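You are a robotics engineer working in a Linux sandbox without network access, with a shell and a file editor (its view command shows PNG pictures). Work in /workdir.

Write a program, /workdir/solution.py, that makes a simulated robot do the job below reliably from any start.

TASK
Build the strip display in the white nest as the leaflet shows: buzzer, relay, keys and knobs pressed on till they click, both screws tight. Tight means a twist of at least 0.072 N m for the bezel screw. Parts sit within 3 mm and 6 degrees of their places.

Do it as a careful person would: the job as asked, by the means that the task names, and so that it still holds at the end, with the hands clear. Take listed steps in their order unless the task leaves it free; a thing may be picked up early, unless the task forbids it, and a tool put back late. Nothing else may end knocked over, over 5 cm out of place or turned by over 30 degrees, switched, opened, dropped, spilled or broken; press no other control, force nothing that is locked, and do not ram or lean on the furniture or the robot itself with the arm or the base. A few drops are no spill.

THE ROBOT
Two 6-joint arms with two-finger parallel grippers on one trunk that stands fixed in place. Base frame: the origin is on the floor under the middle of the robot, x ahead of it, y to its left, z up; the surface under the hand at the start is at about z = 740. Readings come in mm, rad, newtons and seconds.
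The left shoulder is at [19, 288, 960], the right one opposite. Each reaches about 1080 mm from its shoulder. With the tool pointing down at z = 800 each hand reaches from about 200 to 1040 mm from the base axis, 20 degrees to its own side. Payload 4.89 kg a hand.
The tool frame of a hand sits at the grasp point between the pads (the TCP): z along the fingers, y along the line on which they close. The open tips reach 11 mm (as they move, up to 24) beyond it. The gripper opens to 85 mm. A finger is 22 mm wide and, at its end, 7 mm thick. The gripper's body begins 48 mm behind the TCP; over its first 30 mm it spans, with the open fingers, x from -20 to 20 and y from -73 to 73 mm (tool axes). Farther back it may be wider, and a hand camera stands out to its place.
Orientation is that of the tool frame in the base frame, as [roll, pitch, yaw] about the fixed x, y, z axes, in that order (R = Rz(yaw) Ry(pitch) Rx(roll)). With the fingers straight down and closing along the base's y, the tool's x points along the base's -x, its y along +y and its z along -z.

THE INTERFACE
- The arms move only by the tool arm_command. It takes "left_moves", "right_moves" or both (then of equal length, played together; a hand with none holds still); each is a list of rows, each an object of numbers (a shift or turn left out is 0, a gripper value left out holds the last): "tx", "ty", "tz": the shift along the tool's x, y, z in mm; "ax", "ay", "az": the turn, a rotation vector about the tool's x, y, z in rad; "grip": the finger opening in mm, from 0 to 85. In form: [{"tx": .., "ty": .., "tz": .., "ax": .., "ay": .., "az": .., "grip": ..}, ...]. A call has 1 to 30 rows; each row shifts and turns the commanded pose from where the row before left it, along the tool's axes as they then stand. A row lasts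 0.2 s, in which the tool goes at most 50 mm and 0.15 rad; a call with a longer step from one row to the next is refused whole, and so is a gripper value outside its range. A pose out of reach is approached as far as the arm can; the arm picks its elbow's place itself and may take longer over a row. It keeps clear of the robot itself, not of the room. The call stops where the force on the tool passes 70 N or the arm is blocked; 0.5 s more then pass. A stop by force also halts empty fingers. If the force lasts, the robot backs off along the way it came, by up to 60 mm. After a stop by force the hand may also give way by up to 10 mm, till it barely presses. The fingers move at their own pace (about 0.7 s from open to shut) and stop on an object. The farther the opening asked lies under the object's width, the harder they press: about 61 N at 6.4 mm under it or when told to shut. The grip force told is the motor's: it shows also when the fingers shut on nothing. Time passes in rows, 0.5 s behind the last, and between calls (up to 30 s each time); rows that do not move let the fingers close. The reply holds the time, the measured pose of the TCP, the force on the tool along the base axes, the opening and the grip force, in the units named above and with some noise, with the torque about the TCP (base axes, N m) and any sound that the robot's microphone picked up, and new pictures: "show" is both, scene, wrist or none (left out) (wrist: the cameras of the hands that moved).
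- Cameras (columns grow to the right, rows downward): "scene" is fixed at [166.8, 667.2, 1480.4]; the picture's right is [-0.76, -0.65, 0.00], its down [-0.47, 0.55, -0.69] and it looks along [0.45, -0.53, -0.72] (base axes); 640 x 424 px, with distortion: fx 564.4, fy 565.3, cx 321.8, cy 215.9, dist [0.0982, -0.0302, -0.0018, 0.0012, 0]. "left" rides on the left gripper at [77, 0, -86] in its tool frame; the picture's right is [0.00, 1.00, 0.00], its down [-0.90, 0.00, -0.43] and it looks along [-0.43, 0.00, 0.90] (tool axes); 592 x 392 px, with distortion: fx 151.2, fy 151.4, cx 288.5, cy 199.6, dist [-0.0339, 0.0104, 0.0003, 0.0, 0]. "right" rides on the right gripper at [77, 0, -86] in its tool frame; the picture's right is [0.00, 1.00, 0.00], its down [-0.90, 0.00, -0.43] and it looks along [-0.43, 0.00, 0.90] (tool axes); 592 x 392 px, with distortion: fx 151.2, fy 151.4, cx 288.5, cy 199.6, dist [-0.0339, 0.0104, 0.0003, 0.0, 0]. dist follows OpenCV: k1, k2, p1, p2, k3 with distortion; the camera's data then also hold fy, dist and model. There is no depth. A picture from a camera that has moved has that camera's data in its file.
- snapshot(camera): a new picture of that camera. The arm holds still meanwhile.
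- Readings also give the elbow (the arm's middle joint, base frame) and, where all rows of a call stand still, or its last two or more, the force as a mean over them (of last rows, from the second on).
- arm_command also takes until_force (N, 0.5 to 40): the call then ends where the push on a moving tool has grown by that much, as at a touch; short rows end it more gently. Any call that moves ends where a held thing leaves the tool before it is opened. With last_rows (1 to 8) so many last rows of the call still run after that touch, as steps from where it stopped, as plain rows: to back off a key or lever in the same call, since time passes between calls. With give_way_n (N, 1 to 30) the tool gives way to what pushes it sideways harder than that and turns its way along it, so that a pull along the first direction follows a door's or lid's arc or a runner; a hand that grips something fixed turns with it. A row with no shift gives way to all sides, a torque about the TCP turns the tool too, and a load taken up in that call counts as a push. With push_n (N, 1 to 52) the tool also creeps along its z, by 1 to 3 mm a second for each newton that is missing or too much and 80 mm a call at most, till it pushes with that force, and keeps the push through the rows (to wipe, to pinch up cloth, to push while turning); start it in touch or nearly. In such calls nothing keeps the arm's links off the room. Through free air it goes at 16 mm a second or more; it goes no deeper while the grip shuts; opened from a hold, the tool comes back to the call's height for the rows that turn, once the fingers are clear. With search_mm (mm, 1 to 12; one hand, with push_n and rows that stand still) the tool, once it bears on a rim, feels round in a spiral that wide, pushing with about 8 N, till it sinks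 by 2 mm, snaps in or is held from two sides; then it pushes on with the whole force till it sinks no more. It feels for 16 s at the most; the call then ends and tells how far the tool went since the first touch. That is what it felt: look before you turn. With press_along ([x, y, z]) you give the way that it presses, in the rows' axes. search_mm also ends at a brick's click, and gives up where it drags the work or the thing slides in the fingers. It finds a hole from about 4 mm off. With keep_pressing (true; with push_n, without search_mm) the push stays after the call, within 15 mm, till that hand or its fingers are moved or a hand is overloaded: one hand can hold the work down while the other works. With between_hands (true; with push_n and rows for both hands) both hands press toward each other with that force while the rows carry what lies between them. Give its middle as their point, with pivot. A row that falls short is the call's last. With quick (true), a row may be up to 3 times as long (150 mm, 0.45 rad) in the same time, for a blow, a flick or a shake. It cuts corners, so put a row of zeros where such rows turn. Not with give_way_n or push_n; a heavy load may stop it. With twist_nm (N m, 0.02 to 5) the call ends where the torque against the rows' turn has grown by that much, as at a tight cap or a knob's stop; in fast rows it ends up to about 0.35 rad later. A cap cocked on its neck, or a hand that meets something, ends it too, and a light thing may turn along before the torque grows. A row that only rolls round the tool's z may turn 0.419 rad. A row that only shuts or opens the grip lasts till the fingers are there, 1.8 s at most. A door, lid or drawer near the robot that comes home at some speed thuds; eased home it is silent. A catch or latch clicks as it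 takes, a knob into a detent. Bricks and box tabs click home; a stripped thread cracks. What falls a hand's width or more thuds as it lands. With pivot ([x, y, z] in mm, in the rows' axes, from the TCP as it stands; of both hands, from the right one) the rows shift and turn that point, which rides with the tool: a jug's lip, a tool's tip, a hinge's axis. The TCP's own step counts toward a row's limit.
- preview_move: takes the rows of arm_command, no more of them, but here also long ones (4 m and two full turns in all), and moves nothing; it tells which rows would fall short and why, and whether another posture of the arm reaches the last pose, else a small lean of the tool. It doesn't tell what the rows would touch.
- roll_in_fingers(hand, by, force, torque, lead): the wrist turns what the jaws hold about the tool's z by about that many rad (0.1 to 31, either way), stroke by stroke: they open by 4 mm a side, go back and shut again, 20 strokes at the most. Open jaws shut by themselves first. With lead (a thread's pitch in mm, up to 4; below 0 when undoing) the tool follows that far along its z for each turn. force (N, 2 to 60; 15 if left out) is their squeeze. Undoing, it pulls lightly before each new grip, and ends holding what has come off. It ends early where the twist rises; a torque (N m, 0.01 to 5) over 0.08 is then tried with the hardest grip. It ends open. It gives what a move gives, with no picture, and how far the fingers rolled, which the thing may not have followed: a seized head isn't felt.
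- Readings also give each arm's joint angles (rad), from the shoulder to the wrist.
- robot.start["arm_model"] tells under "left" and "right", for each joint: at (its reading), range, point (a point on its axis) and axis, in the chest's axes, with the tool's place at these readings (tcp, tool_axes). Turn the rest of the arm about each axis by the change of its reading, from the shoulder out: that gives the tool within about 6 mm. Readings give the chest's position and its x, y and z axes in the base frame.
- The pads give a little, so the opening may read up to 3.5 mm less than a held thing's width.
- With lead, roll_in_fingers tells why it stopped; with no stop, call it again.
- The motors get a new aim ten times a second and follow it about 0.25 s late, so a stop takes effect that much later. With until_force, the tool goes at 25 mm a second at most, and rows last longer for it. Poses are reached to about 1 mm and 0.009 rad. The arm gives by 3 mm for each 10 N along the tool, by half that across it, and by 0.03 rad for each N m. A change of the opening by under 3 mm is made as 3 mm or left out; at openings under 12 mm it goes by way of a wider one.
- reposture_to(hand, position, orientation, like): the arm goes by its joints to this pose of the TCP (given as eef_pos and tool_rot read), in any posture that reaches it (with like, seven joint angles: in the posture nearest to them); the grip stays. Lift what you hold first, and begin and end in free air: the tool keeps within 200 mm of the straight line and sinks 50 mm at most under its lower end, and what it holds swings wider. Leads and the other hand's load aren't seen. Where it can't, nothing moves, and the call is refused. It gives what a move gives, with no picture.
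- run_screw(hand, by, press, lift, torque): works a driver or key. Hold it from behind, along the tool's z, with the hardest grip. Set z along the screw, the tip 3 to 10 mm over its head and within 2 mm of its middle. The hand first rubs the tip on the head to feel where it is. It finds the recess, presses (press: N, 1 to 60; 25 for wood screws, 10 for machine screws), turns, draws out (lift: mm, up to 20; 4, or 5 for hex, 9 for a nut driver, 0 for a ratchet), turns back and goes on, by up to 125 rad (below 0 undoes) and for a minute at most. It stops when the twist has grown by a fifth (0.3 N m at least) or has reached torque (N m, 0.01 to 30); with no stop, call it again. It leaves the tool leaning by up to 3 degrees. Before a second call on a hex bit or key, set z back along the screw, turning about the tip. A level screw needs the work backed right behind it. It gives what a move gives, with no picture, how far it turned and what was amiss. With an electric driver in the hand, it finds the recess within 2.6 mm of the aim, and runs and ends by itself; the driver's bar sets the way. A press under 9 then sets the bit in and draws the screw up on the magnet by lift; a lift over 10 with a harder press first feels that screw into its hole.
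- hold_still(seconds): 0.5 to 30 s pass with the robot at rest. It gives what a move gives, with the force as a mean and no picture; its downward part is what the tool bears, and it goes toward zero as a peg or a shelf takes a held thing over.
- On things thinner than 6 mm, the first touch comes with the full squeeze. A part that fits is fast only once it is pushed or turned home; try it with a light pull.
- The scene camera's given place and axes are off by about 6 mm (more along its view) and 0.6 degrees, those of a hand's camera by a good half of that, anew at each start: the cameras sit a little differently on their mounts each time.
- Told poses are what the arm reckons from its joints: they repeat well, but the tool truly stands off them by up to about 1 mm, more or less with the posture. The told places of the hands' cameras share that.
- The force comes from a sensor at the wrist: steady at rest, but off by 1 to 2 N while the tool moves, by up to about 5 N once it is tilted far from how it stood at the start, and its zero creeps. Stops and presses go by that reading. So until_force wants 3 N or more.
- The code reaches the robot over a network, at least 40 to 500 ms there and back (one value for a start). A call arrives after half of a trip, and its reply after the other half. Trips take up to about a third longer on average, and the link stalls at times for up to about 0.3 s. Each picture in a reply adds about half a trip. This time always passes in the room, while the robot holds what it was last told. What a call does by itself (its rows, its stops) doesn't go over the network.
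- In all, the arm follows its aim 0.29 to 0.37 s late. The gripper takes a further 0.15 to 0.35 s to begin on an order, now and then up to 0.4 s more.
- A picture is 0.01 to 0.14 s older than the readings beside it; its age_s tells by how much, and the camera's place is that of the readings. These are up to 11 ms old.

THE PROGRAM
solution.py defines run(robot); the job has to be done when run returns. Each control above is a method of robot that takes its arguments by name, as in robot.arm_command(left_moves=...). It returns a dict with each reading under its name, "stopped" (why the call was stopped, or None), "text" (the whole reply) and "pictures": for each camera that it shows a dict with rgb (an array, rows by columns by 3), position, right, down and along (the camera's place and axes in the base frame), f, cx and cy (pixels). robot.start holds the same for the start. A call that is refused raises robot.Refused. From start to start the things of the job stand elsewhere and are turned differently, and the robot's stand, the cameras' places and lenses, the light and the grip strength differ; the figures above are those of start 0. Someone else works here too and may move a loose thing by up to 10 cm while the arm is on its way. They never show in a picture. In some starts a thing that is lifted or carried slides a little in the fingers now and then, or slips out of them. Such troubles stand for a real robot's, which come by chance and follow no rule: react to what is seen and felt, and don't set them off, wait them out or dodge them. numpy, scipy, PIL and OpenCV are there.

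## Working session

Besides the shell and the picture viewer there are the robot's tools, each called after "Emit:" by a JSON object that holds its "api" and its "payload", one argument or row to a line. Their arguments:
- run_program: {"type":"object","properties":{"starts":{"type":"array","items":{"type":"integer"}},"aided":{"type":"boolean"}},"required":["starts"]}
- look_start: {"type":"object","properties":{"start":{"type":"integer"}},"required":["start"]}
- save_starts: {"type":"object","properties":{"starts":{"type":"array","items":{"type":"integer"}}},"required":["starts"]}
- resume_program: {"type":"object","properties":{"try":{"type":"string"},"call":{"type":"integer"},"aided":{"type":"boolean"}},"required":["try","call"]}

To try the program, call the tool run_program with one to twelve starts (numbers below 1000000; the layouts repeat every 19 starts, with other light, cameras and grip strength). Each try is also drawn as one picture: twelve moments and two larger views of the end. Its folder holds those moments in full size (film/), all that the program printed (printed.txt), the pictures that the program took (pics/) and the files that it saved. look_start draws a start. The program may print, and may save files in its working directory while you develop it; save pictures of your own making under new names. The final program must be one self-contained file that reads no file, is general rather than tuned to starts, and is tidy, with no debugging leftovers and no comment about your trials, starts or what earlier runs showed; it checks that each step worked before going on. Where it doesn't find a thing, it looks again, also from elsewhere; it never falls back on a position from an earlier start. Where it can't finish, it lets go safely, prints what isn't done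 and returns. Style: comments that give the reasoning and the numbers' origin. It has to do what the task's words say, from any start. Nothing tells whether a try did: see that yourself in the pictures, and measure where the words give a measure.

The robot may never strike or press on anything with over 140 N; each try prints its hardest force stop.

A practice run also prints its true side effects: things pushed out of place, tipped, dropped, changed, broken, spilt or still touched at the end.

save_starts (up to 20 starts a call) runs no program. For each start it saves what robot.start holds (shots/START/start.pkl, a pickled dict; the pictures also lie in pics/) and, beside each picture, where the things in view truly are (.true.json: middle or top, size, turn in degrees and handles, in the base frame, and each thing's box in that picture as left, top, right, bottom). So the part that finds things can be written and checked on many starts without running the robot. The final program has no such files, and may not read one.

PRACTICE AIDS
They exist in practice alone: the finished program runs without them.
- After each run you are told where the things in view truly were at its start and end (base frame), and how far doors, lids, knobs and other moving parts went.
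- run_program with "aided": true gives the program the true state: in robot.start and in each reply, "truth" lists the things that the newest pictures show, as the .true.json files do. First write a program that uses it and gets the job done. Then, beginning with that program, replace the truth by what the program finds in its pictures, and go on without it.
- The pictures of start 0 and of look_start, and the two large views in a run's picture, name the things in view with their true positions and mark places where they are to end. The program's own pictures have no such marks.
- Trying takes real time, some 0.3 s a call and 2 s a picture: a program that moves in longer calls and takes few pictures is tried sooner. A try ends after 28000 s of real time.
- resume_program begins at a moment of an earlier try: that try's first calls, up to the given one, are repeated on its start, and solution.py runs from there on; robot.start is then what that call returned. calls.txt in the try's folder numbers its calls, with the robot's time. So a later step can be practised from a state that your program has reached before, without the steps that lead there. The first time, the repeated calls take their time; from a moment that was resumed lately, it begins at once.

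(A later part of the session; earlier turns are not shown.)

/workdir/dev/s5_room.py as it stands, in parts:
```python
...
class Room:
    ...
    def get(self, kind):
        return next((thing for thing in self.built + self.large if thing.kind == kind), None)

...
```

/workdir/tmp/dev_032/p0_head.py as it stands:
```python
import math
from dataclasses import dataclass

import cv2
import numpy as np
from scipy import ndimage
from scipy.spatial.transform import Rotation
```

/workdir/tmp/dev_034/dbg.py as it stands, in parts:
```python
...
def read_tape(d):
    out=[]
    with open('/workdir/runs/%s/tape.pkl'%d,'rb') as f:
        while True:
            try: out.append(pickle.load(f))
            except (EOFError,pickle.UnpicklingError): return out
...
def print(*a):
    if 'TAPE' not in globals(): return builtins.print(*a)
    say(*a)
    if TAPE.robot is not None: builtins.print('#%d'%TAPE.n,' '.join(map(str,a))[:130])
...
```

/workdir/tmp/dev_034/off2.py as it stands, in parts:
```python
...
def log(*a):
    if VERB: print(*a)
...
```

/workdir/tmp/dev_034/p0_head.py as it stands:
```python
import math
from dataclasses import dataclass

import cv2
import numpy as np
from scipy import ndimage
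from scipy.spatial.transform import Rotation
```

```bash
cd /workdir && cat lg tc.py; cat dev/off2.py; cat tmp/pics.py; grep -n "force on the tool" runs/035_start41/calls.txt | cut -c1-300; ./lg 035_start41 100 215 170 | head -120
```

```text
#!/bin/bash
# lg RUN from to [width]
awk -v a=${2:-0} -v b=${3:-99999} '{n=substr($1,2)+0; if(n>=a&&n<=b) print}' runs/$1/log.txt | grep -v "   see " | sed -e 's/  */ /g' | cut -c1-${4:-130}
"tc.py RUN a b: calls a..b"
exec(open('/workdir/dev/off.py').read())
run=os.path.basename(sorted(glob.glob('/workdir/runs/%s*'%sys.argv[1]))[0]); T=read_tape(run)
for n in range(int(sys.argv[2]),min(len(T),int(sys.argv[3])+1)):
    name,k,r=T[n]
    if isinstance(r,str): print(n,name,'REFUSED',r); continue
    s=k.get('hand') or ('left' if 'left_moves' in k else 'right'); rows=k.get(s+'_moves',[]); g=[w['grip'] for w in rows if 'grip' in w]
    o={a:b for a,b in k.items() if not a.endswith('_moves') and a not in ('hand','press_along','show')}
    print(n,'%.0fs'%r.get('clock',0),s[0],'' if name=='arm_command' else name,len(rows),g or '',o or '',r.get(s+'_eef_pos'),'gap',r.get(s+'_finger_gap'),r.get(s+'_gripper_force'),'F',r.get(s+'_wrist_force'),' | '.join(l for l in r['text'].split('\n') if not l.startswith(('clock','left_','right_','chest','hardest','stops so','picture','left joints','right joints')))[:int(sys.argv[4]) if len(sys.argv)>4 else 90])
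"offline helpers for the real program"
import pickle,glob,sys,os,json,time
for f in sorted(glob.glob('/workdir/dev/s[0-9]*.py')): exec(compile(open(f).read(),f,'exec'))
exec(open('/workdir/dev/dbg.py').read())
VERB=True
def log(*a):
    if VERB: print(*a)
_s=open('/workdir/dev/off.py').read()
exec(_s[_s.index('def stack'):_s.index('def ortho')]); exec(_s[_s.index('def truth_of'):])
if 'TOLD_MOUNT' not in globals(): TOLD_MOUNT = np.array([[0, -0.9024, -0.431, 76.8], [1, 0, 0, 0], [0, -0.431, 0.9024, -86.3], [0, 0, 0, 1]])
class FakeArm:
    def __init__(s,side): s.side=side; s.mount=TOLD_MOUNT.copy(); s.offset=np.zeros(3)
def tapeviews(run,arms=None):
    arms=arms or {s:FakeArm(s) for s in ('left','right')}; out={}
    for n,e in enumerate(read_tape(os.path.basename(glob.glob('/workdir/runs/'+run)[0]))):
        if isinstance(e[2],str): continue
        r=unpack(e[2])
        for side,p in r['pictures'].items():
            if side=='scene' or n==0: continue
            u,_,vt=np.linalg.svd(np.array([p['right'],p['down'],p['along']],float).T); T=np.eye(4); T[:3,:3]=u@vt@TOLD_MOUNT[:3,:3].T; T[:3,3]=r[side+'_eef_pos']
            out[n]=View(p,arms[side],T,r[side+'_finger_gap'])
    return out
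def survey_views(s): return list(tapeviews('02[34]_start%d'%s).values())
def draw(view,things,s=2,roi=None,covers=()):
    roi=roi or (0,0,592,392); im=cv2.resize(view.rgb[roi[1]:roi[3],roi[0]:roi[2],::-1].astype(np.uint8),None,fx=s,fy=s,interpolation=cv2.INTER_CUBIC); C=inv(view.pose)
    for t in things:
        uv=seen_edges(view,t.shape,C@t.pose,[(view.hand,inv(view.arm.mount))]+[(c.shape,C@c.pose) for c in covers if c is not t])[2]
        for p in (uv-roi[:2]+.5)*s-.5: cv2.circle(im,(int(round(p[0]*16)),int(round(p[1]*16))),12,(255,0,255),-1,cv2.LINE_AA,4)
    return im
print=builtins.print

class St:
    "state of a run just before call n's reply was used; s.view = that call's picture"
    cache={}
    def __init__(s,run,n):
        run=os.path.basename(glob.glob('/workdir/runs/'+run)[0])
        if run not in St.cache:
            S={}
            with open('/workdir/runs/%s/state.pkl'%run,'rb') as f:
                try:
                    while True: k,v=pickle.load(f); S[k]=v
                except EOFError: pass
            arms={k:FakeArm(k) for k in ('left','right')}
            for k,a in arms.items(): a.mount,a.offset=S[max(S)]['arms'][k][:2]
            St.cache[run]=S,tapeviews(run,arms),arms
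        S,s.views,s.arms=St.cache[run]; d=S[max(k for k in S if k<=n)]; s.outline=d['outline']; s.view=s.views.get(n)
        s.large,s.small,s.built=([Thing(*t) for t in d[g]] for g in ('large','small','built')); s.load=None
        if s.view:
            _,_,kind,s.hold=d['arms'][s.view.arm.side]
            if kind: s.load=Thing(kind,s.view.tool@s.hold)
        s.things=s.large+s.small+s.built+([s.load] if s.load else [])
    def get(s,kind): return next(t for t in s.built+s.things if t.kind==kind)
def ortho(view,T,w,h,s):
    a=(np.arange(int(w*s))+.5)/s-w/2; b=h/2-(np.arange(int(h*s))+.5)/s
    P=np.stack(np.broadcast_arrays(a[None],b[:,None],0.),-1)
    return np.clip(sample(view.rgb,view.project(apply(T,P)),cv2.INTER_CUBIC),0,255)[...,::-1].astype(np.uint8).copy()
exec(_s[_s.index('def bundle'):_s.index('def getview')])
exec(open('/workdir/tmp/recal.py').read())
def job_at(run,n):
    "a Job with the state at call n (no robot)"
    s=St(run,n); run=os.path.basename(glob.glob('/workdir/runs/'+run)[0]); T=read_tape(run)
    class Rb: start=unpack(T[0][2])
    J=Job(Rb); R=J.room; R.outline,R.large,R.small,R.built=s.outline,s.large,s.small,s.built
    for a in J.arms:
        a.mount,a.offset=s.arms[a.side].mount,s.arms[a.side].offset; a.take(unpack(T[n][2])); a.aim=a.pose
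    J.arm=max(J.arms,key=lambda a:size((a.pose-a.home)[:3,3])); return J,s
"pics.py run:call:x0,y0,x1,y1:zoom ... -> tmp/o.png with model overlay (append :r for raw)"
exec(open('/workdir/dev/off2.py').read())
ims=[]
for a in sys.argv[1:]:
    f=a.split(':'); s=St(f[0],int(f[1])); roi=tuple(map(int,f[2].split(','))) if len(f)>2 and f[2] else None; z=float(f[3]) if len(f)>3 else 1
    im=draw(s.view,[] if f[-1]=='r' else s.things,z,roi,s.things); cv2.putText(im,f[0][4:]+':'+f[1],(4,16),0,.55,(0,255,255),2); ims.append(im)
rows=[[]]
for im in ims:
    if sum(i.shape[1] for i in rows[-1])+im.shape[1]>1800: rows.append([])
    rows[-1].append(im)
W=max(sum(i.shape[1] for i in r) for r in rows); out=[]
for r in rows:
    H=max(i.shape[0] for i in r); r=np.hstack([np.pad(i,((0,H-i.shape[0]),(0,0),(0,0))) for i in r]); out.append(np.pad(r,((0,0),(0,W-r.shape[1]),(0,0))))
cv2.imwrite('/workdir/tmp/o.png',np.vstack(out))
#102 down red key [ 0.44 -0.13 -0.02] [0.4 0.2 0.9]
#104 find red key (([ 450.2 , -168.48, 745.5 ]), ([0.7 , 0.71, 0. ])) 0.91
#105 bore -0.0 72.89973911446305 True
#106 bore 0.65 72.13526313471698 True
#106 plan red key ('left', 0.0, (2.1))
#107 take red key [-0.54 0.21] 0.86
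#110 table -0.12634570162902037 True [ 0.9 -1.5 0.6]
#112 gap 10.8 11.0 [ 1. -1.3 0.1]
#115 down red key [0.27 0.46 0.39] [-1.5 0.2 0.5]
#117 find red key (([ 499.58, -119.74, 740. ]), ([-0., 0., 1.])) 0.78
#117 top red key 0.0
#117 plan red key ('left', 0.0, (2.8))
#118 take red key [ 0.26 -0.31] 0.96
#121 gap 10.8 11 [-0.1 -0.1 0.4]
#123 work [-0.78 0.39 0.19] 0.6 0.97 356
#125 at [-0.23 -0.68 1.7 ] [-0.1 -0.1 1.3]
#126 push 26 True [-2.4 0.7 24. ] 802.1 
#130 work [-0.83 0.52 0.37] -0.5 0.99 653
#130 inspect red key [-0.01 0.06 -0.28] [-22.21 -6.68 0.3 ] 0.86 118
#130 STEP the blue key at 50, -12 mm from the strip's middle 381.2
#131 find blue key (([697.26, -58.77, 745.5 ]), ([0.12, 0.99, 0. ])) 0.98
#132 bore 0.09 126.96610543019074 True
#133 bore 0.78 96.65226826602952 True
#133 plan blue key None
#133 plan blue key ('left', 0.0, (2.7))
#134 take blue key [-0.02 -0.04] 0.73
#137 gap 11.3 11.0 [0.1 0. 0.7]
#140 down blue key [ 0.56 0.41 -0.18] [0. 0.4 1.2]
#142 find blue key (([619.04, 107.55, 745.5 ]), ([0., 1., 0.])) 0.92
#143 bore -0.08 72.178231414778 True
#144 bore 0.88 71.82231870377439 True
#144 plan blue key ('left', 0.0, (2.1))
#145 take blue key [-0.28 -0.95] 0.87
#148 table -0.026352692848377046 True [-1.7 -1.8 1.5]
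#150 gap 10.8 11.0 [-1.7 -1.6 0.2]
#153 down blue key [ 0.81 0.12 -0.17] [-0.5 0.6 -0.2]
#155 find blue key (([560.22, 99.3 , 740. ]), ([-0., -0., 1.])) 0.88
#155 top blue key -0.02
#155 plan blue key ('left', 2.0, (5.6))
#156 take blue key [0.4 1.21] 0.81
#159 gap 10.8 11 [-0.2 0.3 0.9]
#161 work [-0.98 0.45 0.48] 5.8 0.94 317
#163 at [-0.26 -0.19 6.7 ] [0. 0.5 1.6]
#164 push 10 True [ 0.4 -0.5 1.4] 803.1 it sank and bears again, or is held from two sides; the comm
#164 searched [1.27 0.1 0.8 ]
#167 work [-0.3 0.57 0.28] 1.8 0.94 638
#167 inspect blue key [ 0.78 -1. -1.68] [-5.99 1.79 -0.01] 0.81 116
#167 STEP the white key at 67, 0 mm from the strip's middle 498.8
#168 find white key (([ 474.78, -286.78, 745.5 ]), ([-0.61, 0.79, 0. ])) 0.9
#169 bore -0.05 97.31586059413178 True
#171 bore 0.42 96.53531014714542 True
#171 plan white key ('right', 0.0, (2.1))
#172 take white key [-0.81 0.43] 0.78
#175 table -0.1263306589343074 True [ 1.1 -3.8 0.5]
#177 gap 10.8 11.0 [ 0.6 -3.7 -0.7]
#180 down white key [ 1.35 -0.19 0.54] [-0.1 -0.6 1.2]
#182 find white key (([ 481.09, -160.07, 740. ]), ([ 0., -0., 1.])) 0.86
#182 top white key -0.02
#182 plan white key ('right', 0.7, (3.8))
#183 take white key [-0.04 0.15] 0.87
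#186 gap 10.8 11 [ 0.5 -0.9 0. ]
#188 work [-0.25 0.73 -0.18] 1.2 0.82 249
#190 at [ 0.17 -0.16 1.91] [ 1.2 -0.7 1.7]
#191 push 28 True [ 0.5 -2. 25.8] 802.1 
#195 work [-0.18 -1.52 0.18] 6.6 0.48 624
#195 inspect white key [-1.54 0.93 3.24] [68.38 6.57 0.75] 0.68 150
#195 STEP the spacer at -70, -15 mm from the strip's middle 571.7
#196 find spacer (([491.33, 29.03, 740. ]), ([ 0., -0., 1.])) 1.0
#196 plan spacer ('right', 0.0, (8.6))
#197 take spacer [-0.05 0.23] 0.99
#200 gap 11.3 12 [ 0.9 -0.9 0.7]
#202 work [-0.68 -0.45 -0.13] 15.5 0.49 413
#204 at [ 0.2 0.18 25.6 ] [ 1.6 -1. 1. ]
#205 push 10 False [ 0.9 -0.8 1.5] 812.0 it sank and bears again, or is held from two sides; the com
#205 searched [ 2.58 -2.05 20.4 ]
#207 work [-0.78 -0.43 -0.02] 10.5 0.47 412
#209 at [-0.21 -0.44 25.2 ] [ 1.5 -1.2 1. ]
#210 push 10 False [ 1.7 -1.5 2.1] 805.3 it sank and bears again, or is held from two sides; the com
#210 searched [ 1.05 -1.1 13.72]
#211 Again, since the spacer doesn't go onto its seat.
#214 down spacer [-0.02 0.26 -0.2 ] [ 1.1 -1.1 1.5]
```

View /workdir/runs/035_start41/film.png

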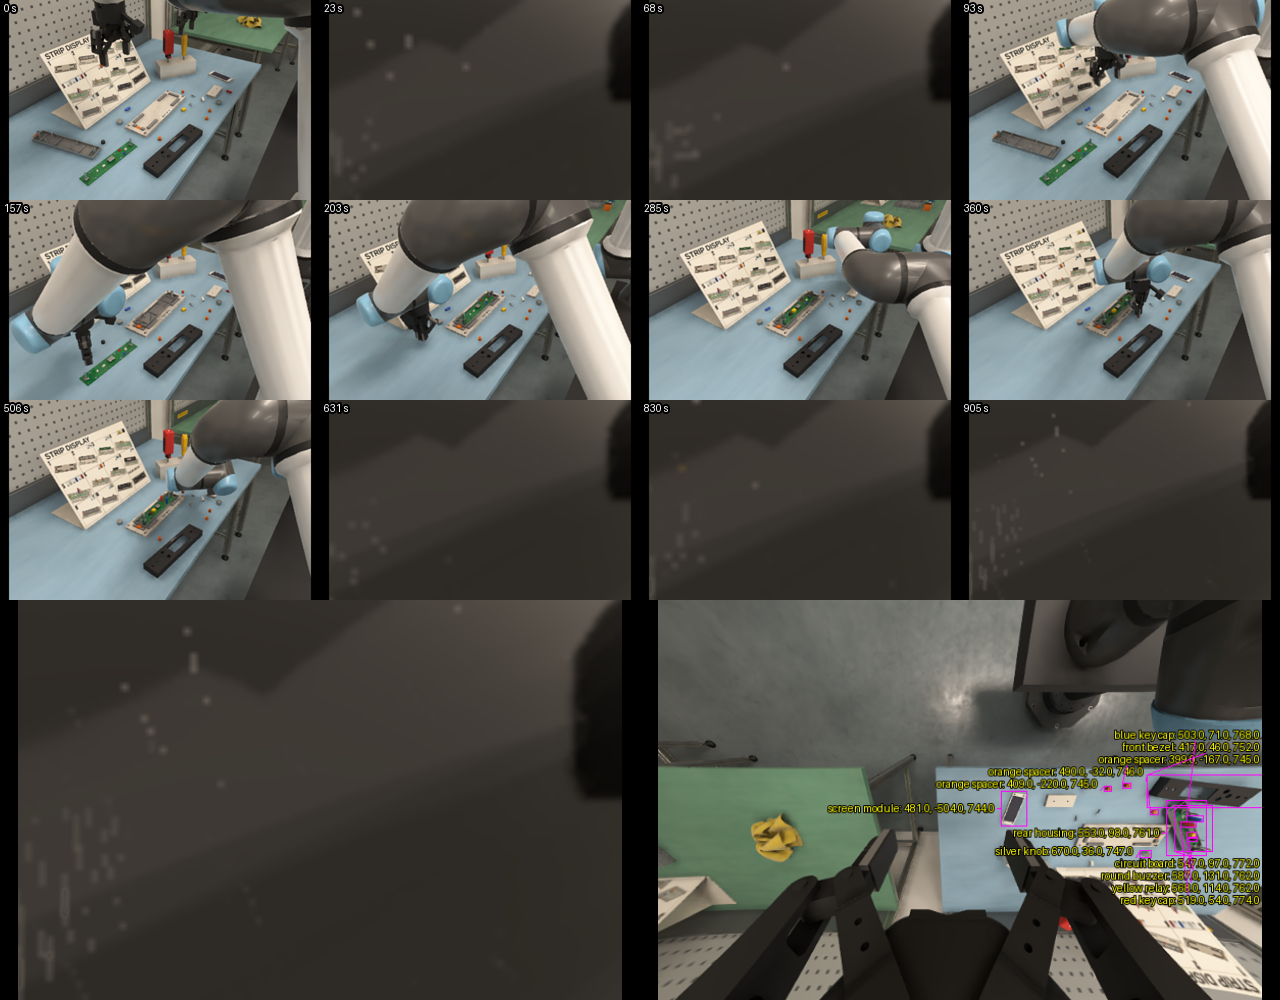

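```bash
cd /workdir && python3 tc.py 035_start41 156 202 60 | cut -c1-230; rm -f tmp/o.png; python3 tmp/pics.py 035_start41:167:120,80,470,330:2.5:r 035_start41:188:120,80,470,330:2.5:r 035_start41:194:120,80,470,330:2.5:r 035_start41:195:120,80,470,330:2.5:r
```

```text
156 465s l  7 [16.0]  [559.7, 99.5, 797.4] gap 16.1 0.1 F [0.4, 0.5, 0.3] 
157 467s l  1   [559.9, 100.8, 795.4] gap 16.1 0.0 F [0.1, 0.2, 0.3] 
158 469s l  8  {'until_force': 6} [559.9, 100.6, 777.4] gap 16.1 0.1 F [-0.1, 0.1, 0.9] 
159 471s l  1 [4.0]  [559.9, 100.6, 777.4] gap 10.8 35.6 F [-0.2, 0.3, 0.9] 
160 472s l  2   [559.9, 100.7, 793.5] gap 10.8 35.0 F [-0.2, 0.1, -0.2] 
161 475s l  12   [571.7, -149.2, 822.2] gap 10.8 35.4 F [0.0, 0.4, 0.7] 
162 477s l  2   [571.6, -149.4, 816.5] gap 10.8 35.6 F [-0.1, 0.3, 0.8] 
163 480s l  13  {'until_force': 6} [572.0, -149.4, 809.1] gap 10.8 35.3 F [0.0, 0.5, 1.6] stopped in row 11 (left hand): the force on the tool changed
164 492s l  5  {'push_n': 10, 'search_mm': 3} [571.7, -147.8, 803.2] gap 10.8 35.7 F [0.4, -0.5, 1.4] the left tool went since the first touch: [-0.2, 1.7, -6.0] 
165 493s l  1 [16.0]  [571.6, -147.8, 803.2] gap 15.6 0.1 F [-0.1, 0.3, 0.5] 
166 497s l  14 [85.0]  [642.3, -129.2, 829.8] gap 85.2 0.0 F [-0.5, 0.0, 0.6] 
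167 499s l  4   [642.1, -18.9, 830.2] gap 85.2 0.0 F [0.3, -0.2, 0.4] 
168 503s l  10   [529.6, -284.1, 794.0] gap 85.2 0.0 F [0.2, 0.2, 0.8] 
169 506s l  8   [479.1, -289.8, 800.5] gap 85.2 0.1 F [-1.3, -0.5, 0.5] 
170 512s l  24   [330.9, 699.6, 1102.7] gap 85.2 0.2 F [-0.1, 0.2, -0.1] 
171 517s r  18 [85.0]  [460.4, -264.6, 796.5] gap 85.2 0.0 F [1.0, -1.5, 0.2] 
172 521s r  14 [22.0]  [455.9, -261.5, 783.8] gap 22.3 0.1 F [0.7, -3.6, -0.3] 
173 522s r  1   [455.5, -260.6, 781.5] gap 22.3 0.2 F [0.9, -3.4, 0.0] 
174 524s r  6  {'until_force': 6} [455.7, -260.7, 767.2] gap 22.3 0.1 F [0.5, -3.6, 0.2] 
175 526s r  6  {'until_force': 5} [455.2, -260.8, 762.7] gap 22.3 0.1 F [1.1, -3.8, 0.5] stopped in row 6 (right hand): the force on the tool changed
176 528s r  1   [455.8, -261.6, 763.7] gap 22.3 0.1 F [0.7, -3.6, -0.9] 
177 529s r  1 [4.0]  [455.8, -261.6, 763.7] gap 10.8 34.3 F [0.6, -3.7, -0.7] 
178 530s r  2   [456.0, -261.4, 779.6] gap 10.8 34.3 F [0.3, -4.1, -1.1] 
179 535s r  17   [481.0, -178.3, 784.5] gap 10.8 34.3 F [0.8, -0.9, 1.2] 
180 539s r  15  {'until_force': 6.0} [481.3, -178.5, 770.8] gap 10.8 33.9 F [-0.1, -0.6, 1.2] stopped in row 15 (right hand): the force on the tool change
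181 540s r  1 [22.0]  [481.2, -178.5, 770.8] gap 22.3 0.0 F [-0.1, -0.7, 0.7] 
182 544s r  12 [85.0]  [451.5, -107.3, 802.2] gap 84.7 0.1 F [0.5, -0.9, 0.7] 
183 547s r  7 [21.0]  [481.6, -164.0, 797.0] gap 20.4 0.1 F [1.0, -0.4, 0.3] 
184 548s r  1   [481.7, -164.1, 795.4] gap 20.4 0.0 F [1.2, -0.6, 0.0] 
185 550s r  8  {'until_force': 6} [481.8, -164.0, 777.8] gap 20.4 0.1 F [0.6, -0.8, 0.2] 
186 552s r  1 [4.0]  [481.8, -164.0, 777.8] gap 10.8 36.2 F [0.5, -0.9, 0.0] 
187 553s r  2   [481.9, -164.1, 794.4] gap 10.8 36.8 F [1.2, -0.8, -0.4] 
188 556s r  9   [584.8, -170.1, 822.4] gap 10.8 36.8 F [0.5, -1.5, 0.3] 
189 558s r  2   [584.9, -170.2, 816.6] gap 10.8 36.5 F [1.3, -1.4, 0.1] 
190 561s r  13  {'until_force': 6} [585.0, -170.0, 804.7] gap 10.8 36.9 F [1.2, -0.7, 1.7] stopped in row 13 (right hand): the force on the tool change
191 563s r  5  {'push_n': 27.674999999999997} [584.6, -170.1, 802.3] gap 10.8 36.8 F [0.5, -2.0, 25.8] heard: snap
192 564s r  4  {'until_force': 5} [584.1, -170.7, 802.5] gap 10.8 36.0 F [1.7, -0.2, 1.4] stopped in row 3 (right hand): the force on the tool changed
193 566s r  1 [21.0]  [582.2, -171.0, 801.9] gap 20.9 0.1 F [1.1, -0.9, -0.8] heard: pop
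194 570s r  14 [85.0]  [529.9, -130.7, 827.6] gap 85.2 0.0 F [1.3, -1.2, 0.0] 
195 572s r  4   [529.7, -20.4, 827.9] gap 85.2 0.0 F [0.7, -0.8, -0.4] 
196 574s r  4   [435.9, 54.3, 793.3] gap 85.2 0.1 F [1.4, -0.9, -0.2] 
197 580s r  11 [22.0]  [490.7, 28.6, 789.0] gap 22.3 0.0 F [0.7, -1.1, 0.3] 
198 581s r  1   [490.7, 28.6, 787.0] gap 22.3 0.0 F [0.9, -1.4, 1.0] 
199 583s r  8  {'until_force': 6} [490.8, 28.8, 768.9] gap 22.3 0.1 F [0.8, -0.7, 0.4] 
200 585s r  1 [5.0]  [490.9, 28.7, 769.1] gap 11.3 31.4 F [0.9, -0.9, 0.7] 
201 586s r  2   [490.8, 28.4, 784.9] gap 11.3 31.1 F [0.7, -1.1, -0.1] 
202 589s r  9   [569.7, -32.2, 822.2] gap 11.3 31.6 F [1.2, -0.6, -0.2] 
```

View /workdir/tmp/o.png

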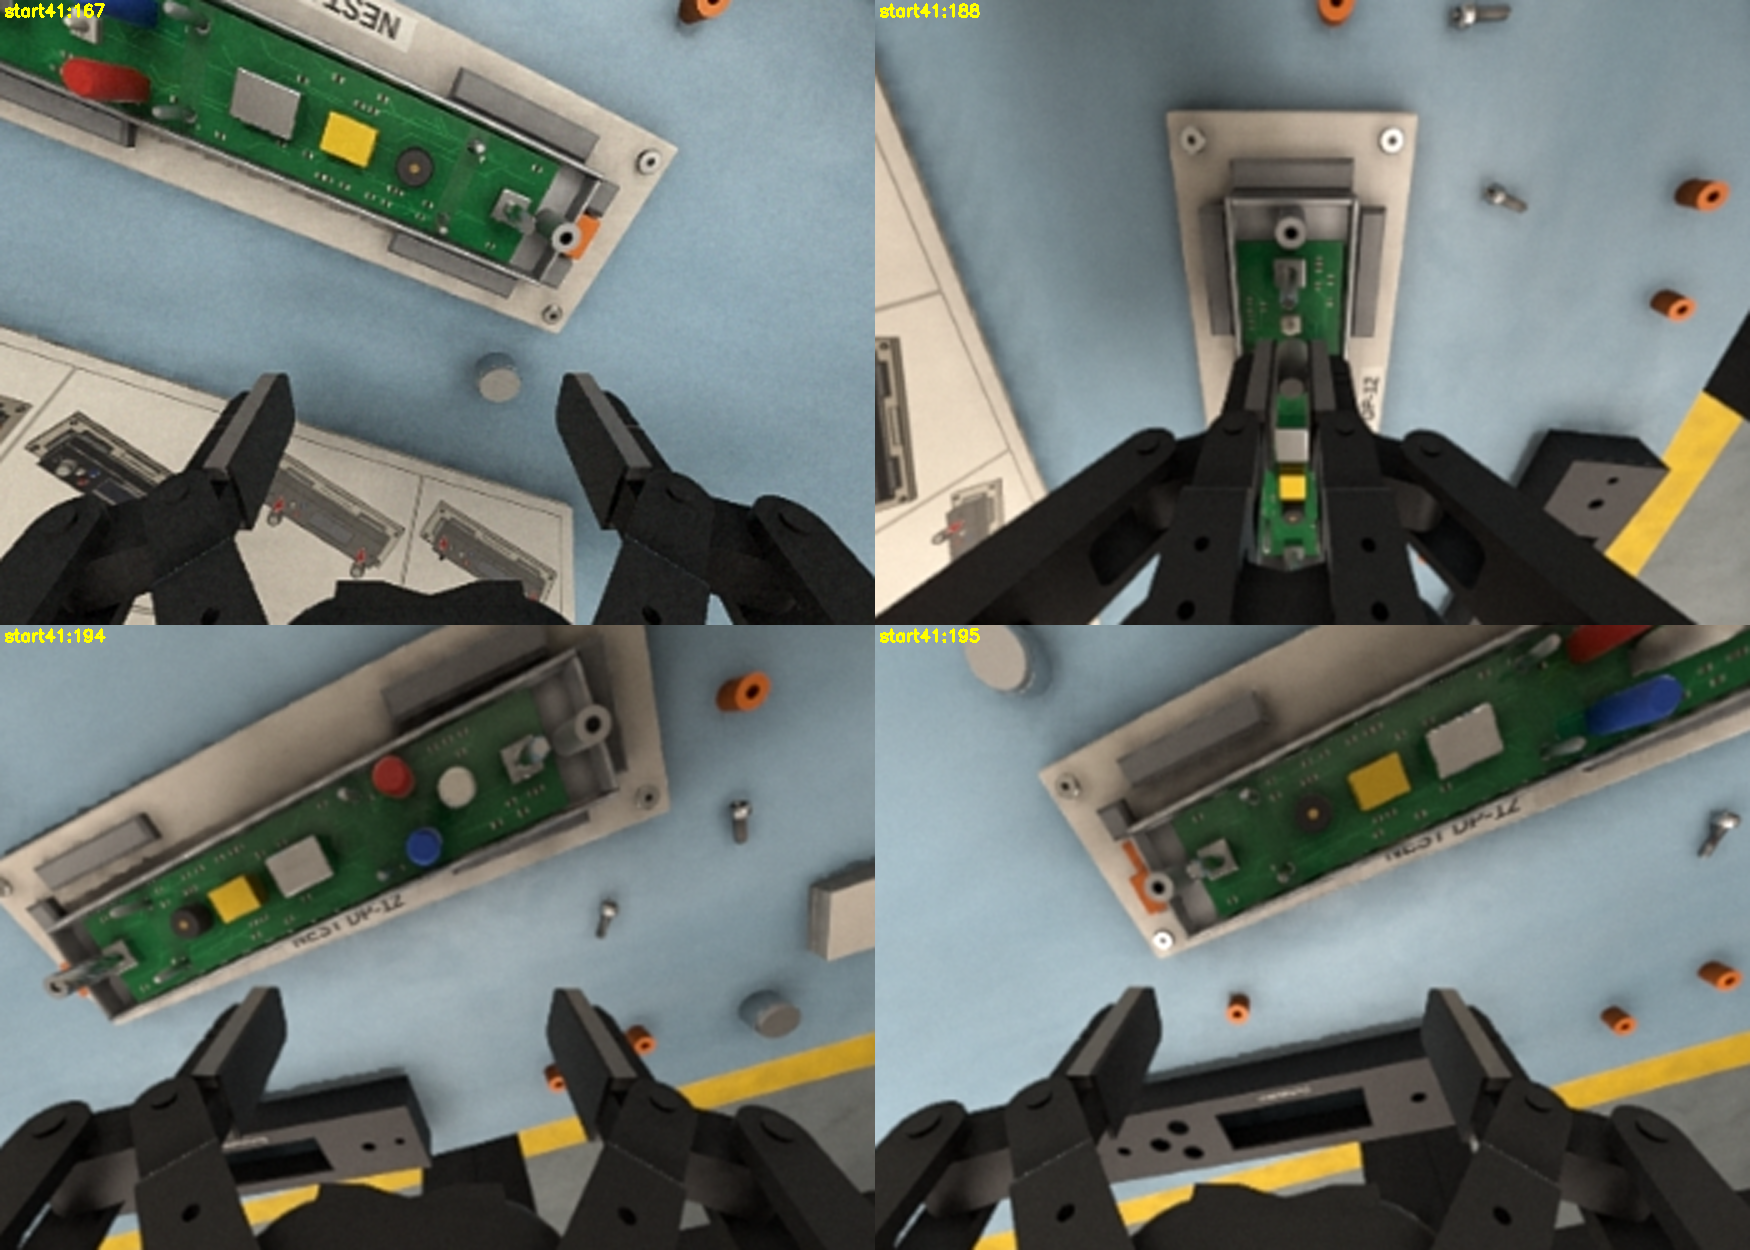

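```bash
cd /workdir && cat > tmp/raw.py <<'E'
"raw.py RUN a b: full reply text and rows"
exec(open('/workdir/dev/off.py').read())
run=os.path.basename(sorted(glob.glob('/workdir/runs/%s*'%sys.argv[1]))[0]); T=read_tape(run)
for n in range(int(sys.argv[2]),int(sys.argv[3])+1):
    name,k,r=T[n]
    s=k.get('hand') or ('left' if 'left_moves' in k else 'right')
    rows=k.get(s+'_moves',[])
    print('##',n,name,{a:b for a,b in k.items() if not a.endswith('_moves')},len(rows),'rows; sum',np.round([sum(w.get(c,0) for w in rows) for c in ('tx','ty','tz','ax','ay','az')],3))
    o='right' if s=='left' else 'left'
    print('   '+' | '.join(l for l in r['text'].split('\n') if not l.startswith((o,'chest','hardest','stops so','picture'))))
E
python3 tmp/raw.py 035_start41 189 193; grep -h -c "pop" runs/03*/calls.txt | tr '\n' ' '; python3 - <<'E'
import sys
sys.argv=['x']
exec(open('/workdir/dev/off.py').read())
import collections
for d in sorted(glob.glob('/workdir/runs/03[2-5]*')):
    T=read_tape(os.path.basename(d))
    c=[(n,r.get('heard')) for n,(a,k,r) in enumerate(T) if not isinstance(r,str) and r.get('heard') and not all(w.strip() in('snap','click') for w in str(r.get('heard')).split(','))]
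    print(os.path.basename(d),c)
E
```

```text
## 189 arm_command {} 2 rows; sum [-0.11 -0.03  6.03 -0.   -0.    0.  ]
   clock: 557.7 | right_eef_pos: [584.9, -170.2, 816.6] | right_tool_rot: [3.141, 0.004, -1.572] | right_wrist_force: [1.3, -1.4, 0.1] | right_moment: [0.18, 0.19, -0.02] | right_finger_gap: 10.8 | right_gripper_force: 36.5 | right_joint angles: [0.209, 0.468, 0.0, 1.901, 2.37, 1.567, -1.36] | right_elbow: [245.9, -372.8, 1339.1] | right joints allow a turn about the tool's z of: [4.363, -1.571]
## 190 arm_command {'until_force': 6} 13 rows; sum [ 0.03 -0.02 15.    0.    0.    0.  ]
   clock: 561.3 | right_eef_pos: [585.0, -170.0, 804.7] | right_tool_rot: [3.141, 0.004, -1.572] | right_wrist_force: [1.2, -0.7, 1.7] | right_moment: [0.09, 0.13, -0.01] | right_finger_gap: 10.8 | right_gripper_force: 36.9 | right_joint angles: [0.209, 0.49, 0.0, 1.908, 2.398, 1.567, -1.36] | right_elbow: [253.9, -371.0, 1335.0] | right joints allow a turn about the tool's z of: [4.363, -1.571] | stopped in row 13 (right hand): the force on the tool changed by as much as was asked; the commanded pose now lies on the row's line, as far along as the tool got
## 191 arm_command {'push_n': 27.674999999999997, 'press_along': [0.07957528073177929, 0.160838729561792, 1.0000993339512434]} 5 rows; sum [0. 0. 0. 0. 0. 0.]
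   clock: 563.2 | right_eef_pos: [584.6, -170.1, 802.3] | right_tool_rot: [-3.133, 0.007, -1.573] | right_wrist_force: [0.5, -2.0, 25.8] | right_mean force: [0.58, -1.71, 20.3] | right_moment: [0.17, 0.21, -0.02] | right_finger_gap: 10.8 | right_gripper_force: 36.8 | right_joint angles: [0.209, 0.492, 0.0, 1.916, 2.417, 1.566, -1.36] | right_elbow: [255.0, -371.0, 1335.1] | right joints allow a turn about the tool's z of: [4.363, -1.571] | heard: snap
## 192 arm_command {'until_force': 5} 4 rows; sum [-0.01  0.01 -6.    0.    0.    0.  ]
   clock: 564.5 | right_eef_pos: [584.1, -170.7, 802.5] | right_tool_rot: [-3.14, 0.006, -1.572] | right_wrist_force: [1.7, -0.2, 1.4] | right_moment: [0.16, 0.03, -0.03] | right_finger_gap: 10.8 | right_gripper_force: 36.0 | right_joint angles: [0.209, 0.49, 0.0, 1.915, 2.41, 1.566, -1.36] | right_elbow: [255.1, -371.9, 1334.8] | right joints allow a turn about the tool's z of: [4.363, -1.571] | stopped in row 3 (right hand): the force on the tool changed by as much as was asked; the commanded pose now lies on the row's line, as far along as the tool got
## 193 arm_command {} 1 rows; sum [0. 0. 0. 0. 0. 0.]
   clock: 566.0 | right_eef_pos: [582.2, -171.0, 801.9] | right_tool_rot: [3.138, 0.002, -1.572] | right_wrist_force: [1.1, -0.9, -0.8] | right_mean force: [1.07, -0.83, -0.39] | right_moment: [0.13, 0.13, -0.02] | right_finger_gap: 20.9 | right_gripper_force: 0.1 | right_joint angles: [0.209, 0.49, 0.0, 1.915, 2.402, 1.569, -1.358] | right_elbow: [253.9, -370.9, 1335.0] | right joints allow a turn about the tool's z of: [4.363, -1.571] | heard: pop
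0 0 0 0 0 0 0 0 0 0 0 0 0 0 0 0 0 0 0 0 0 0 0 0 0 0 032_start1 []
032_start13 []
032_start2 []
032_start6 []
033_start0 []
034_start21 []
034_start22 []
034_start23 []
034_start24 []
034_start26 []
034_start28 []
034_start29 []
034_start32 []
035_start30 []
035_start31 []
035_start33 []
035_start41 [(193, 'pop')]
035_start42 []
035_start43 []
035_start48 []
035_start51 []
```

```bash
cd /workdir && python3 tc.py 035_start41 270 304 150 | cut -c1-290; ./lg 035_start41 268 304 150
```

```text
270 814s r  22  {'until_force': 6} [570.3, -29.1, 812.9] gap 11.5 33.9 F [0.0, -1.5, 2.0] stopped in row 7 (right hand): the force on the tool changed by as much as was asked; the commanded pose now lies on the row's line, as far along as t
271 821s r  5  {'push_n': 10, 'search_mm': 3} [569.7, -25.6, 806.0] gap 11.5 34.2 F [1.0, -0.3, 2.5] the right tool went since the first touch: [-0.4, 3.4, -6.8] | stopped in row 5 (right hand): it sank and bears again, or is held from two sides; the 
272 823s r  3   [569.6, -25.7, 821.8] gap 11.3 31.4 F [0.6, -1.7, 0.1] 
273 824s r  2   [569.7, -25.6, 842.0] gap 11.3 31.4 F [0.5, -1.1, 0.3] 
274 826s r  6   [539.5, 120.3, 783.6] gap 11.3 31.1 F [0.8, -1.5, 0.9] 
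275 830s r  15  {'until_force': 6.0} [540.3, 120.6, 767.4] gap 11.3 31.4 F [-0.4, -1.9, 4.5] 
276 832s r  1 [21.3]  [540.3, 120.7, 767.4] gap 21.1 0.1 F [0.4, -1.1, 0.6] 
277 836s r  12 [85.0]  [596.7, 103.2, 792.9] gap 85.2 0.1 F [0.5, -1.6, 0.8] 
278 842s r  15 [22.0]  [540.4, 114.3, 788.6] gap 22.1 0.1 F [0.7, -1.2, 0.3] 
279 843s r  1   [539.4, 115.3, 786.7] gap 22.1 0.1 F [0.4, -1.4, 0.4] 
280 845s r  8  {'until_force': 6} [539.5, 115.0, 768.8] gap 22.1 0.0 F [0.7, -1.5, 0.9] 
281 847s r  1 [5.0]  [539.5, 115.0, 768.7] gap 11.3 35.2 F [0.7, -1.4, 0.5] 
282 848s r  2   [539.6, 115.0, 784.9] gap 11.3 34.7 F [0.4, -0.8, -0.3] 
283 853s r  19   [564.2, -29.4, 822.7] gap 11.3 35.2 F [0.4, -0.7, 0.7] 
284 855s r  2   [564.0, -29.5, 843.0] gap 11.3 35.1 F [0.2, -1.3, 0.1] 
285 859s r  14   [483.7, -144.2, 807.6] gap 11.3 34.6 F [-3.5, 0.3, 60.9] 
286 860s r  2   [482.6, -145.9, 808.4] gap 11.3 35.3 F [3.6, 2.6, 11.8] 
287 862s r  2   [480.1, -146.7, 822.9] gap 11.3 35.4 F [0.6, -1.4, 0.1] 
288 865s r  8   [457.6, -144.8, 795.5] gap 11.3 30.1 F [-0.8, -4.4, 30.6] 
289 866s r  2   [455.2, -144.7, 802.6] gap 10.8 28.7 F [0.6, -0.9, -0.2] 
290 868s r  2   [455.5, -144.4, 823.2] gap 10.8 28.8 F [0.8, -0.9, -0.4] 
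291 872s r  14   [486.1, -105.7, 795.2] gap 10.8 28.1 F [-5.6, -7.1, 33.2] 
292 873s r  2   [485.6, -104.6, 802.8] gap 10.8 28.2 F [0.3, -1.1, 0.1] 
293 874s r  2   [485.3, -104.7, 822.8] gap 10.8 29.3 F [0.9, -0.6, -0.1] 
294 882s r  30   [485.5, -131.7, 801.9] gap 10.8 28.5 F [0.7, -0.4, 1.9] 
295 884s r  6   [487.0, -134.7, 795.3] gap 10.8 28.9 F [-2.4, -3.1, 34.8] 
296 885s r  2   [485.0, -135.9, 801.1] gap 10.8 29.0 F [0.5, -0.9, 0.5] 
297 886s r  2   [485.2, -136.0, 822.1] gap 10.8 28.1 F [1.0, -1.0, 0.0] 
298 889s r  9   [600.5, 147.8, 793.5] gap 10.8 28.1 F [-1.0, -5.0, 20.5] 
299 891s r  15  {'until_force': 6.0} [600.1, 147.7, 793.2] gap 10.8 28.1 F [1.6, -0.9, 1.9] stopped in row 4 (right hand): the force on the tool changed by as much as was asked; the commanded pose now lies on the row's line, as far along as t
300 892s r  2   [599.0, 147.2, 812.7] gap 10.8 27.9 F [0.6, -1.5, 0.0] 
301 895s r  8   [494.9, -35.8, 782.6] gap 10.8 28.5 F [0.7, -0.7, 0.7] 
302 899s r  15  {'until_force': 6.0} [495.0, -35.7, 765.0] gap 10.8 28.5 F [0.6, -1.6, 1.4] 
303 900s r  1 [20.8]  [495.0, -35.7, 765.0] gap 20.9 0.0 F [0.7, -1.4, 1.2] 
304 905s r  20 [85.0]  [329.1, -699.7, 1102.0] gap 85.2 0.0 F [0.8, -0.9, 0.2] 
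#268 work [-0.8 0.6 0.21] -12.3 0.59 234
#270 at [-0.33 -0.09 21.2 ] [ 0. -1.5 2. ]
#271 push 10 False [ 1. -0.3 2.5] 805.8 it sank and bears again, or is held from two sides; the com
#271 searched [-3.6 1.93 14.31]
#272 Again, since the spacer doesn't go onto its seat.
#275 down spacer [ 0.38 0.6 -1.6 ] [-0.4 -1.9 4.5]
#277 find spacer (([539.82, 121.34, 740. ]), ([ 0., -0., 1.])) 1.0
#277 plan spacer ('right', 0.7, (11.0))
#278 take spacer [-0.23 0.57] 0.99
#281 gap 11.3 12 [ 0.7 -1.4 0.5]
#283 work [-1.61 -0.77 -0.33] -15.6 0.33 405
#283 Again, since the work doesn't show as it should.
#285 Again, since the arm fell short of its aim.
#286 Again, since the arm fell short of its aim.
#288 Again, since the arm fell short of its aim.
#289 Again, since the arm fell short of its aim.
#291 Again, since the arm fell short of its aim.
#291 Stopped, since it went wrong ten times. Not done: the spacer at -70, -15 mm from the strip's middle, and the 10 steps after it.
#292 Again, since the arm fell short of its aim.
#295 Again, since the arm fell short of its aim.
#296 Again, since the arm fell short of its aim.
#299 down spacer [ 0.06 0.76 24.51] [ 1.6 -0.9 1.9]
#299 Again, since something lies in the way.
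#302 down spacer [-0.14 -0.58 -3.71] [ 0.6 -1.6 1.4]
```

```bash
cd /workdir && python3 tc.py 035_start42 258 283 150 | cut -c1-290; ./lg 035_start42 250 300 150; python3 tmp/raw.py 035_start42 271 271
```

```text
258 689s r  4   [689.1, 33.7, 818.7] gap 85.0 0.1 F [-0.1, -0.5, 0.2] 
259 693s r  13   [621.6, -269.8, 783.7] gap 85.0 0.0 F [-0.1, -0.3, 0.4] 
260 699s r  23 [20.0]  [553.2, -273.9, 782.3] gap 19.6 0.0 F [0.4, -1.6, 2.1] 
261 700s r  1   [553.9, -273.3, 781.4] gap 19.6 0.0 F [0.6, -1.6, 2.0] 
262 702s r  6  {'until_force': 6} [553.9, -273.5, 766.2] gap 19.6 0.0 F [0.6, -1.6, 1.8] 
263 704s r  6  {'until_force': 5} [553.6, -273.6, 762.2] gap 19.6 0.1 F [0.7, -1.2, 2.6] stopped in row 6 (right hand): the force on the tool changed by as much as was asked; the commanded pose now lies on the row's line, as far along as t
264 705s r  1   [552.9, -273.9, 763.3] gap 19.6 0.1 F [0.7, -1.5, 1.5] 
265 707s r  1 [2.0]  [553.0, -273.9, 763.3] gap 8.8 31.9 F [0.8, -1.5, 1.7] 
266 708s r  2   [553.0, -274.1, 779.6] gap 8.8 32.2 F [0.5, -1.5, 1.3] 
267 713s r  19   [634.7, 78.2, 831.8] gap 8.8 31.8 F [-1.0, 0.3, 1.8] 
268 714s r  2   [634.3, 78.0, 825.0] gap 8.8 32.2 F [-1.2, 0.2, 1.9] 
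269 717s r  13  {'until_force': 6} [634.4, 78.2, 817.4] gap 8.8 31.8 F [-1.3, 0.2, 2.4] stopped in row 11 (right hand): the force on the tool changed by as much as was asked; the commanded pose now lies on the row's line, as far along as 
270 728s r  5  {'push_n': 10, 'search_mm': 3} [635.1, 73.7, 810.4] gap 8.8 32.8 F [-0.3, 0.9, 4.3] the right tool went since the first touch: [0.5, -4.2, -7.0] | stopped in row 5 (right hand): it sank and bears again, or is held from two sides; the 
271 729s r  1 [20.0]  [634.8, 75.6, 813.8] gap 13.3 0.3 F [-1.6, 2.5, 6.5] stopped in row 1 (right hand): the force on the tool passed its limit at 218 N (the readings are from after the stop); the commanded pose is now the m
272 735s r  22   [330.3, -700.4, 1100.8] gap 13.3 0.1 F [-0.3, -0.1, 0.4] 
273 740s l  24   [407.9, -277.3, 790.8] gap 85.0 0.1 F [-0.5, -0.1, 0.1] 
274 744s l  7 [19.0]  [451.5, -253.1, 785.8] gap 19.6 0.0 F [-0.6, -0.3, -0.2] 
275 745s l  1   [451.5, -253.0, 783.7] gap 19.6 0.0 F [-0.7, 0.1, 0.0] 
276 747s l  8  {'until_force': 6} [451.6, -253.0, 765.5] gap 19.6 0.0 F [-0.4, -0.1, 0.3] 
277 749s l  1 [2.0]  [451.6, -252.9, 765.4] gap 8.8 33.0 F [-0.2, -0.4, 1.0] 
278 750s l  2   [451.7, -253.2, 782.1] gap 8.8 32.4 F [-0.4, -0.6, -0.2] 
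279 753s l  9   [523.9, -120.1, 784.2] gap 0.0 14.1 F [0.4, -0.4, 11.1] 
280 754s l  15  {'until_force': 6.0} [523.4, -120.0, 784.4] gap 0.0 14.3 F [0.3, 0.2, 2.3] stopped in row 5 (left hand): the force on the tool changed by as much as was asked; the commanded pose now lies on the row's line, as far along as th
281 755s l  2   [522.3, -119.1, 803.1] gap 1.0 0.0 F [-0.1, 0.0, -0.4] stopped in row 2 (left hand): the held thing left the tool; the commanded pose is now the measured one
282 760s l  20   [332.3, 700.5, 1100.7] gap 1.0 0.1 F [0.0, -0.6, -0.3] 
283 765s r  19 [85.0]  [687.7, -75.4, 818.3] gap 85.0 0.0 F [-0.2, -0.2, 0.0] 
#251 work [-1.34 -0.49 -0.44] 5.3 0.82 413
#251 load bezel 0 0 [-0.18 -0.01 1.1 ] [-4.06 3.98 2.88] 0.93 348
#252 load bezel 0 0 [0.04 0.09 0.29] [-0.45 2.18 -0.52] 0.91 348
#252 work [0. 0. 0.] 0.0 0.0 0
#255 at [-0.13 0.39 -0.29] [ 0.2 -0.1 3.7]
#258 inspect bezel [0.67 0.25 0.04] [-0.8 -3.09 -3.44] 0.98 892
#258 STEP the screw at -112, 0 mm from the strip's middle 688.6
#259 find screw (([ 576.4 , -253.81, 741.88]), ([-0.74, -0.66, 0.16])) 0.81
#259 plan screw ('right', 0.0, (5.9))
#260 take screw [0. 0.] 0.68
#263 table 0.011881010047545715 True [ 0.7 -1.2 2.6]
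#265 gap 8.8 9.0 [ 0.8 -1.5 1.7]
#267 work [-1.2 -1.13 -0. ] 9.1 0.85 144
#269 at [-0.3 0.71 4.93] [-1.3 0.2 2.4]
#270 push 10 False [-0.3 0.9 4.3] 810.8 it sank and bears again, or is held from two sides; the com
#270 searched [ 4.78 1.03 -1.78]
#271 Again, since stopped in row 1 (right hand): the force on the tool passed its limit at 218 N (the readings are from after the stop); the commanded
#273 find screw (([ 467.35, -250.79, 741.88]), ([-0.98, -0.09, 0.16])) 0.63
#273 plan screw None
#273 plan screw ('left', 0.0, (2.4))
#274 take screw [0. 0.] 0.73
#277 gap 8.8 9.0 [-0.2 -0.4 1. ]
#280 down screw [ 1.88 -0.87 18.95] [0.3 0.2 2.3]
#280 Again, since something lies in the way.
#281 Again, since the screw has left the fingers.
#284 stray [636.98 70.07 788. ] 0.23990168740245724
#284 stray [644.1 72.43 787.05] [-0.95 -0.26 0.16]
#284 plan screw ('left', 0.5, (8.1))
#286 take screw [0. 0.] 1
#289 gap 9.4 9.0 [-0.2 -5.7 3.8]
#292 down screw [0.06 0.04 4.72] [ 0.1 -0.3 0.3]
#294 find screw (([537.6 , 85.59, 741.88]), ([-0.82, 0.55, 0.16])) 0.84
#294 plan screw ('right', 0.0, (11.4))
#296 find screw (([536.72, 85.48, 741.88]), ([-0.79, 0.6 , 0.16])) 0.79
#296 plan screw ('left', 0.0, (7.0))
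#298 find screw (([537.2 , 85.39, 741.88]), ([-0.8 , 0.58, 0.16])) 0.78
#298 plan screw ('left', 0.0, (8.6))
#300 take screw [0. 0.] 0.77
## 271 arm_command {} 1 rows; sum [0. 0. 0. 0. 0. 0.]
   clock: 729.3 | right_eef_pos: [634.8, 75.6, 813.8] | right_tool_rot: [-3.135, 0.468, 1.58] | right_wrist_force: [-1.6, 2.5, 6.5] | right_mean force: [-4.54, 3.42, 17.04] | right_moment: [0.07, -0.26, 0.14] | right_finger_gap: 13.3 | right_gripper_force: 0.3 | right_joint angles: [0.649, 1.004, 0.0, 0.902, 1.607, 1.936, 2.267] | right_elbow: [341.1, -198.0, 1188.0] | right joints allow a turn about the tool's z of: [0.698, -5.236] | stopped in row 1 (right hand): the force on the tool passed its limit at 218 N (the readings are from after the stop); the commanded pose is now the measured one
```

```bash
cd /workdir && cat > tmp/ins.py <<'E'
"insertion statistics from logs"
import glob,re,sys
kind=sys.argv[1]
for f in sorted(glob.glob('/workdir/runs/%s*/log.txt'%(sys.argv[2] if len(sys.argv)>2 else '03[2-9]'))):
    step='';out=[]
    for l in open(f):
        l=re.sub(' +',' ',l.strip())
        if 'STEP' in l: step=l
        if kind in step and re.match(r'#\d+ (at|searched) ',l): out.append(re.sub(r'(\] .*)','] ',l).replace('searched','S'))
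    print(f.split('/')[3],''.join(out))
E
python3 tmp/ins.py 'the screw at'; python3 tmp/raw.py 035_start42 270 270;  rm -f tmp/o.png; python3 tmp/pics.py 035_start42:267:220,120,380,280:5:r 035_start42:267:220,120,380,280:5 035_start42:283:200,60,420,280:4:r 035_start42:284:200,60,420,280:4:r
```

```text
032_start1 #293 at [-0.32 0.52 -1.45] #317 at [ 0.03 -0.39 3.27] #318 S [-1.19 1.26 -4.39]
032_start13 
032_start2 
032_start6 #301 at [0.05 0.06 6.87] #302 S [-1.05 1.43 -3.05]#325 at [-0.38 -0.11 -1.5 ] 
033_start0 #286 at [-0.08 0.62 -1.13] #331 at [-0.33 -0.36 5.36] #332 S [ 0.07 -0.69 -3.34]
034_start21 #287 at [-0.18 -0.17 -1.67] #319 at [ 0.24 0.25 -1.07] 
034_start22 #298 at [-0.33 -0.05 -1.56] #321 at [-0.16 0.08 -1.36] 
034_start23 
034_start24 #271 at [0.62 0.21 2.96] #272 S [-1.11 1.33 -0.65]#296 at [-0.2 0.5 -1.44] 
034_start26 #268 at [-0.37 0.12 -2.22] #293 at [ 0.08 -0.06 -1.68] 
034_start28 #272 at [ 0.58 0.21 -1.94] #295 at [ 0.04 -0.23 -1.28] 
034_start29 
034_start32 
035_start30 #293 at [-0.18 0.18 -1.22] #308 at [-0.54 -0.47 2.94] #309 S [ 0.49 -0.17 -3.99]
035_start31 
035_start33 #284 at [-0.24 0.58 2.07] #285 S [-0.87 -0.59 -4.25]#299 at [-0.47 0.05 -1.64] 
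035_start41 
035_start42 #269 at [-0.3 0.71 4.93] #270 S [ 4.78 1.03 -1.78]#310 at [ 0.27 -0.09 8.78] #311 S [-0.75 0.82 -2.94]#338 at [ 0.24 -0.53 -1.45] 
035_start43 #274 at [-0.27 0.63 3.09] #275 S [-2.09 -2.62 -0.82]#298 at [ 0.02 -0.33 2.47] #299 S [-2.83 -1.66 -1.25]
035_start48 
035_start51 
## 270 arm_command {'push_n': 10, 'press_along': [0.43823030257789014, -0.0013303941228157495, 0.8988617424157429], 'search_mm': 3} 5 rows; sum [ 0.  0.  0.  0. -0. -0.]
   clock: 727.6 | right_eef_pos: [635.1, 73.7, 810.4] | right_tool_rot: [-3.133, 0.471, 1.58] | right_wrist_force: [-0.3, 0.9, 4.3] | right_mean force: [-1.05, 1.3, 9.28] | right_moment: [0.07, -0.12, 0.08] | right_finger_gap: 8.8 | right_gripper_force: 32.8 | right_joint angles: [0.648, 1.005, 0.0, 0.908, 1.613, 1.937, 2.267] | right_elbow: [341.9, -197.9, 1186.9] | right joints allow a turn about the tool's z of: [0.698, -5.236] | the right tool went since the first touch: [0.5, -4.2, -7.0] | stopped in row 5 (right hand): it sank and bears again, or is held from two sides; the commanded pose is now the measured one
```

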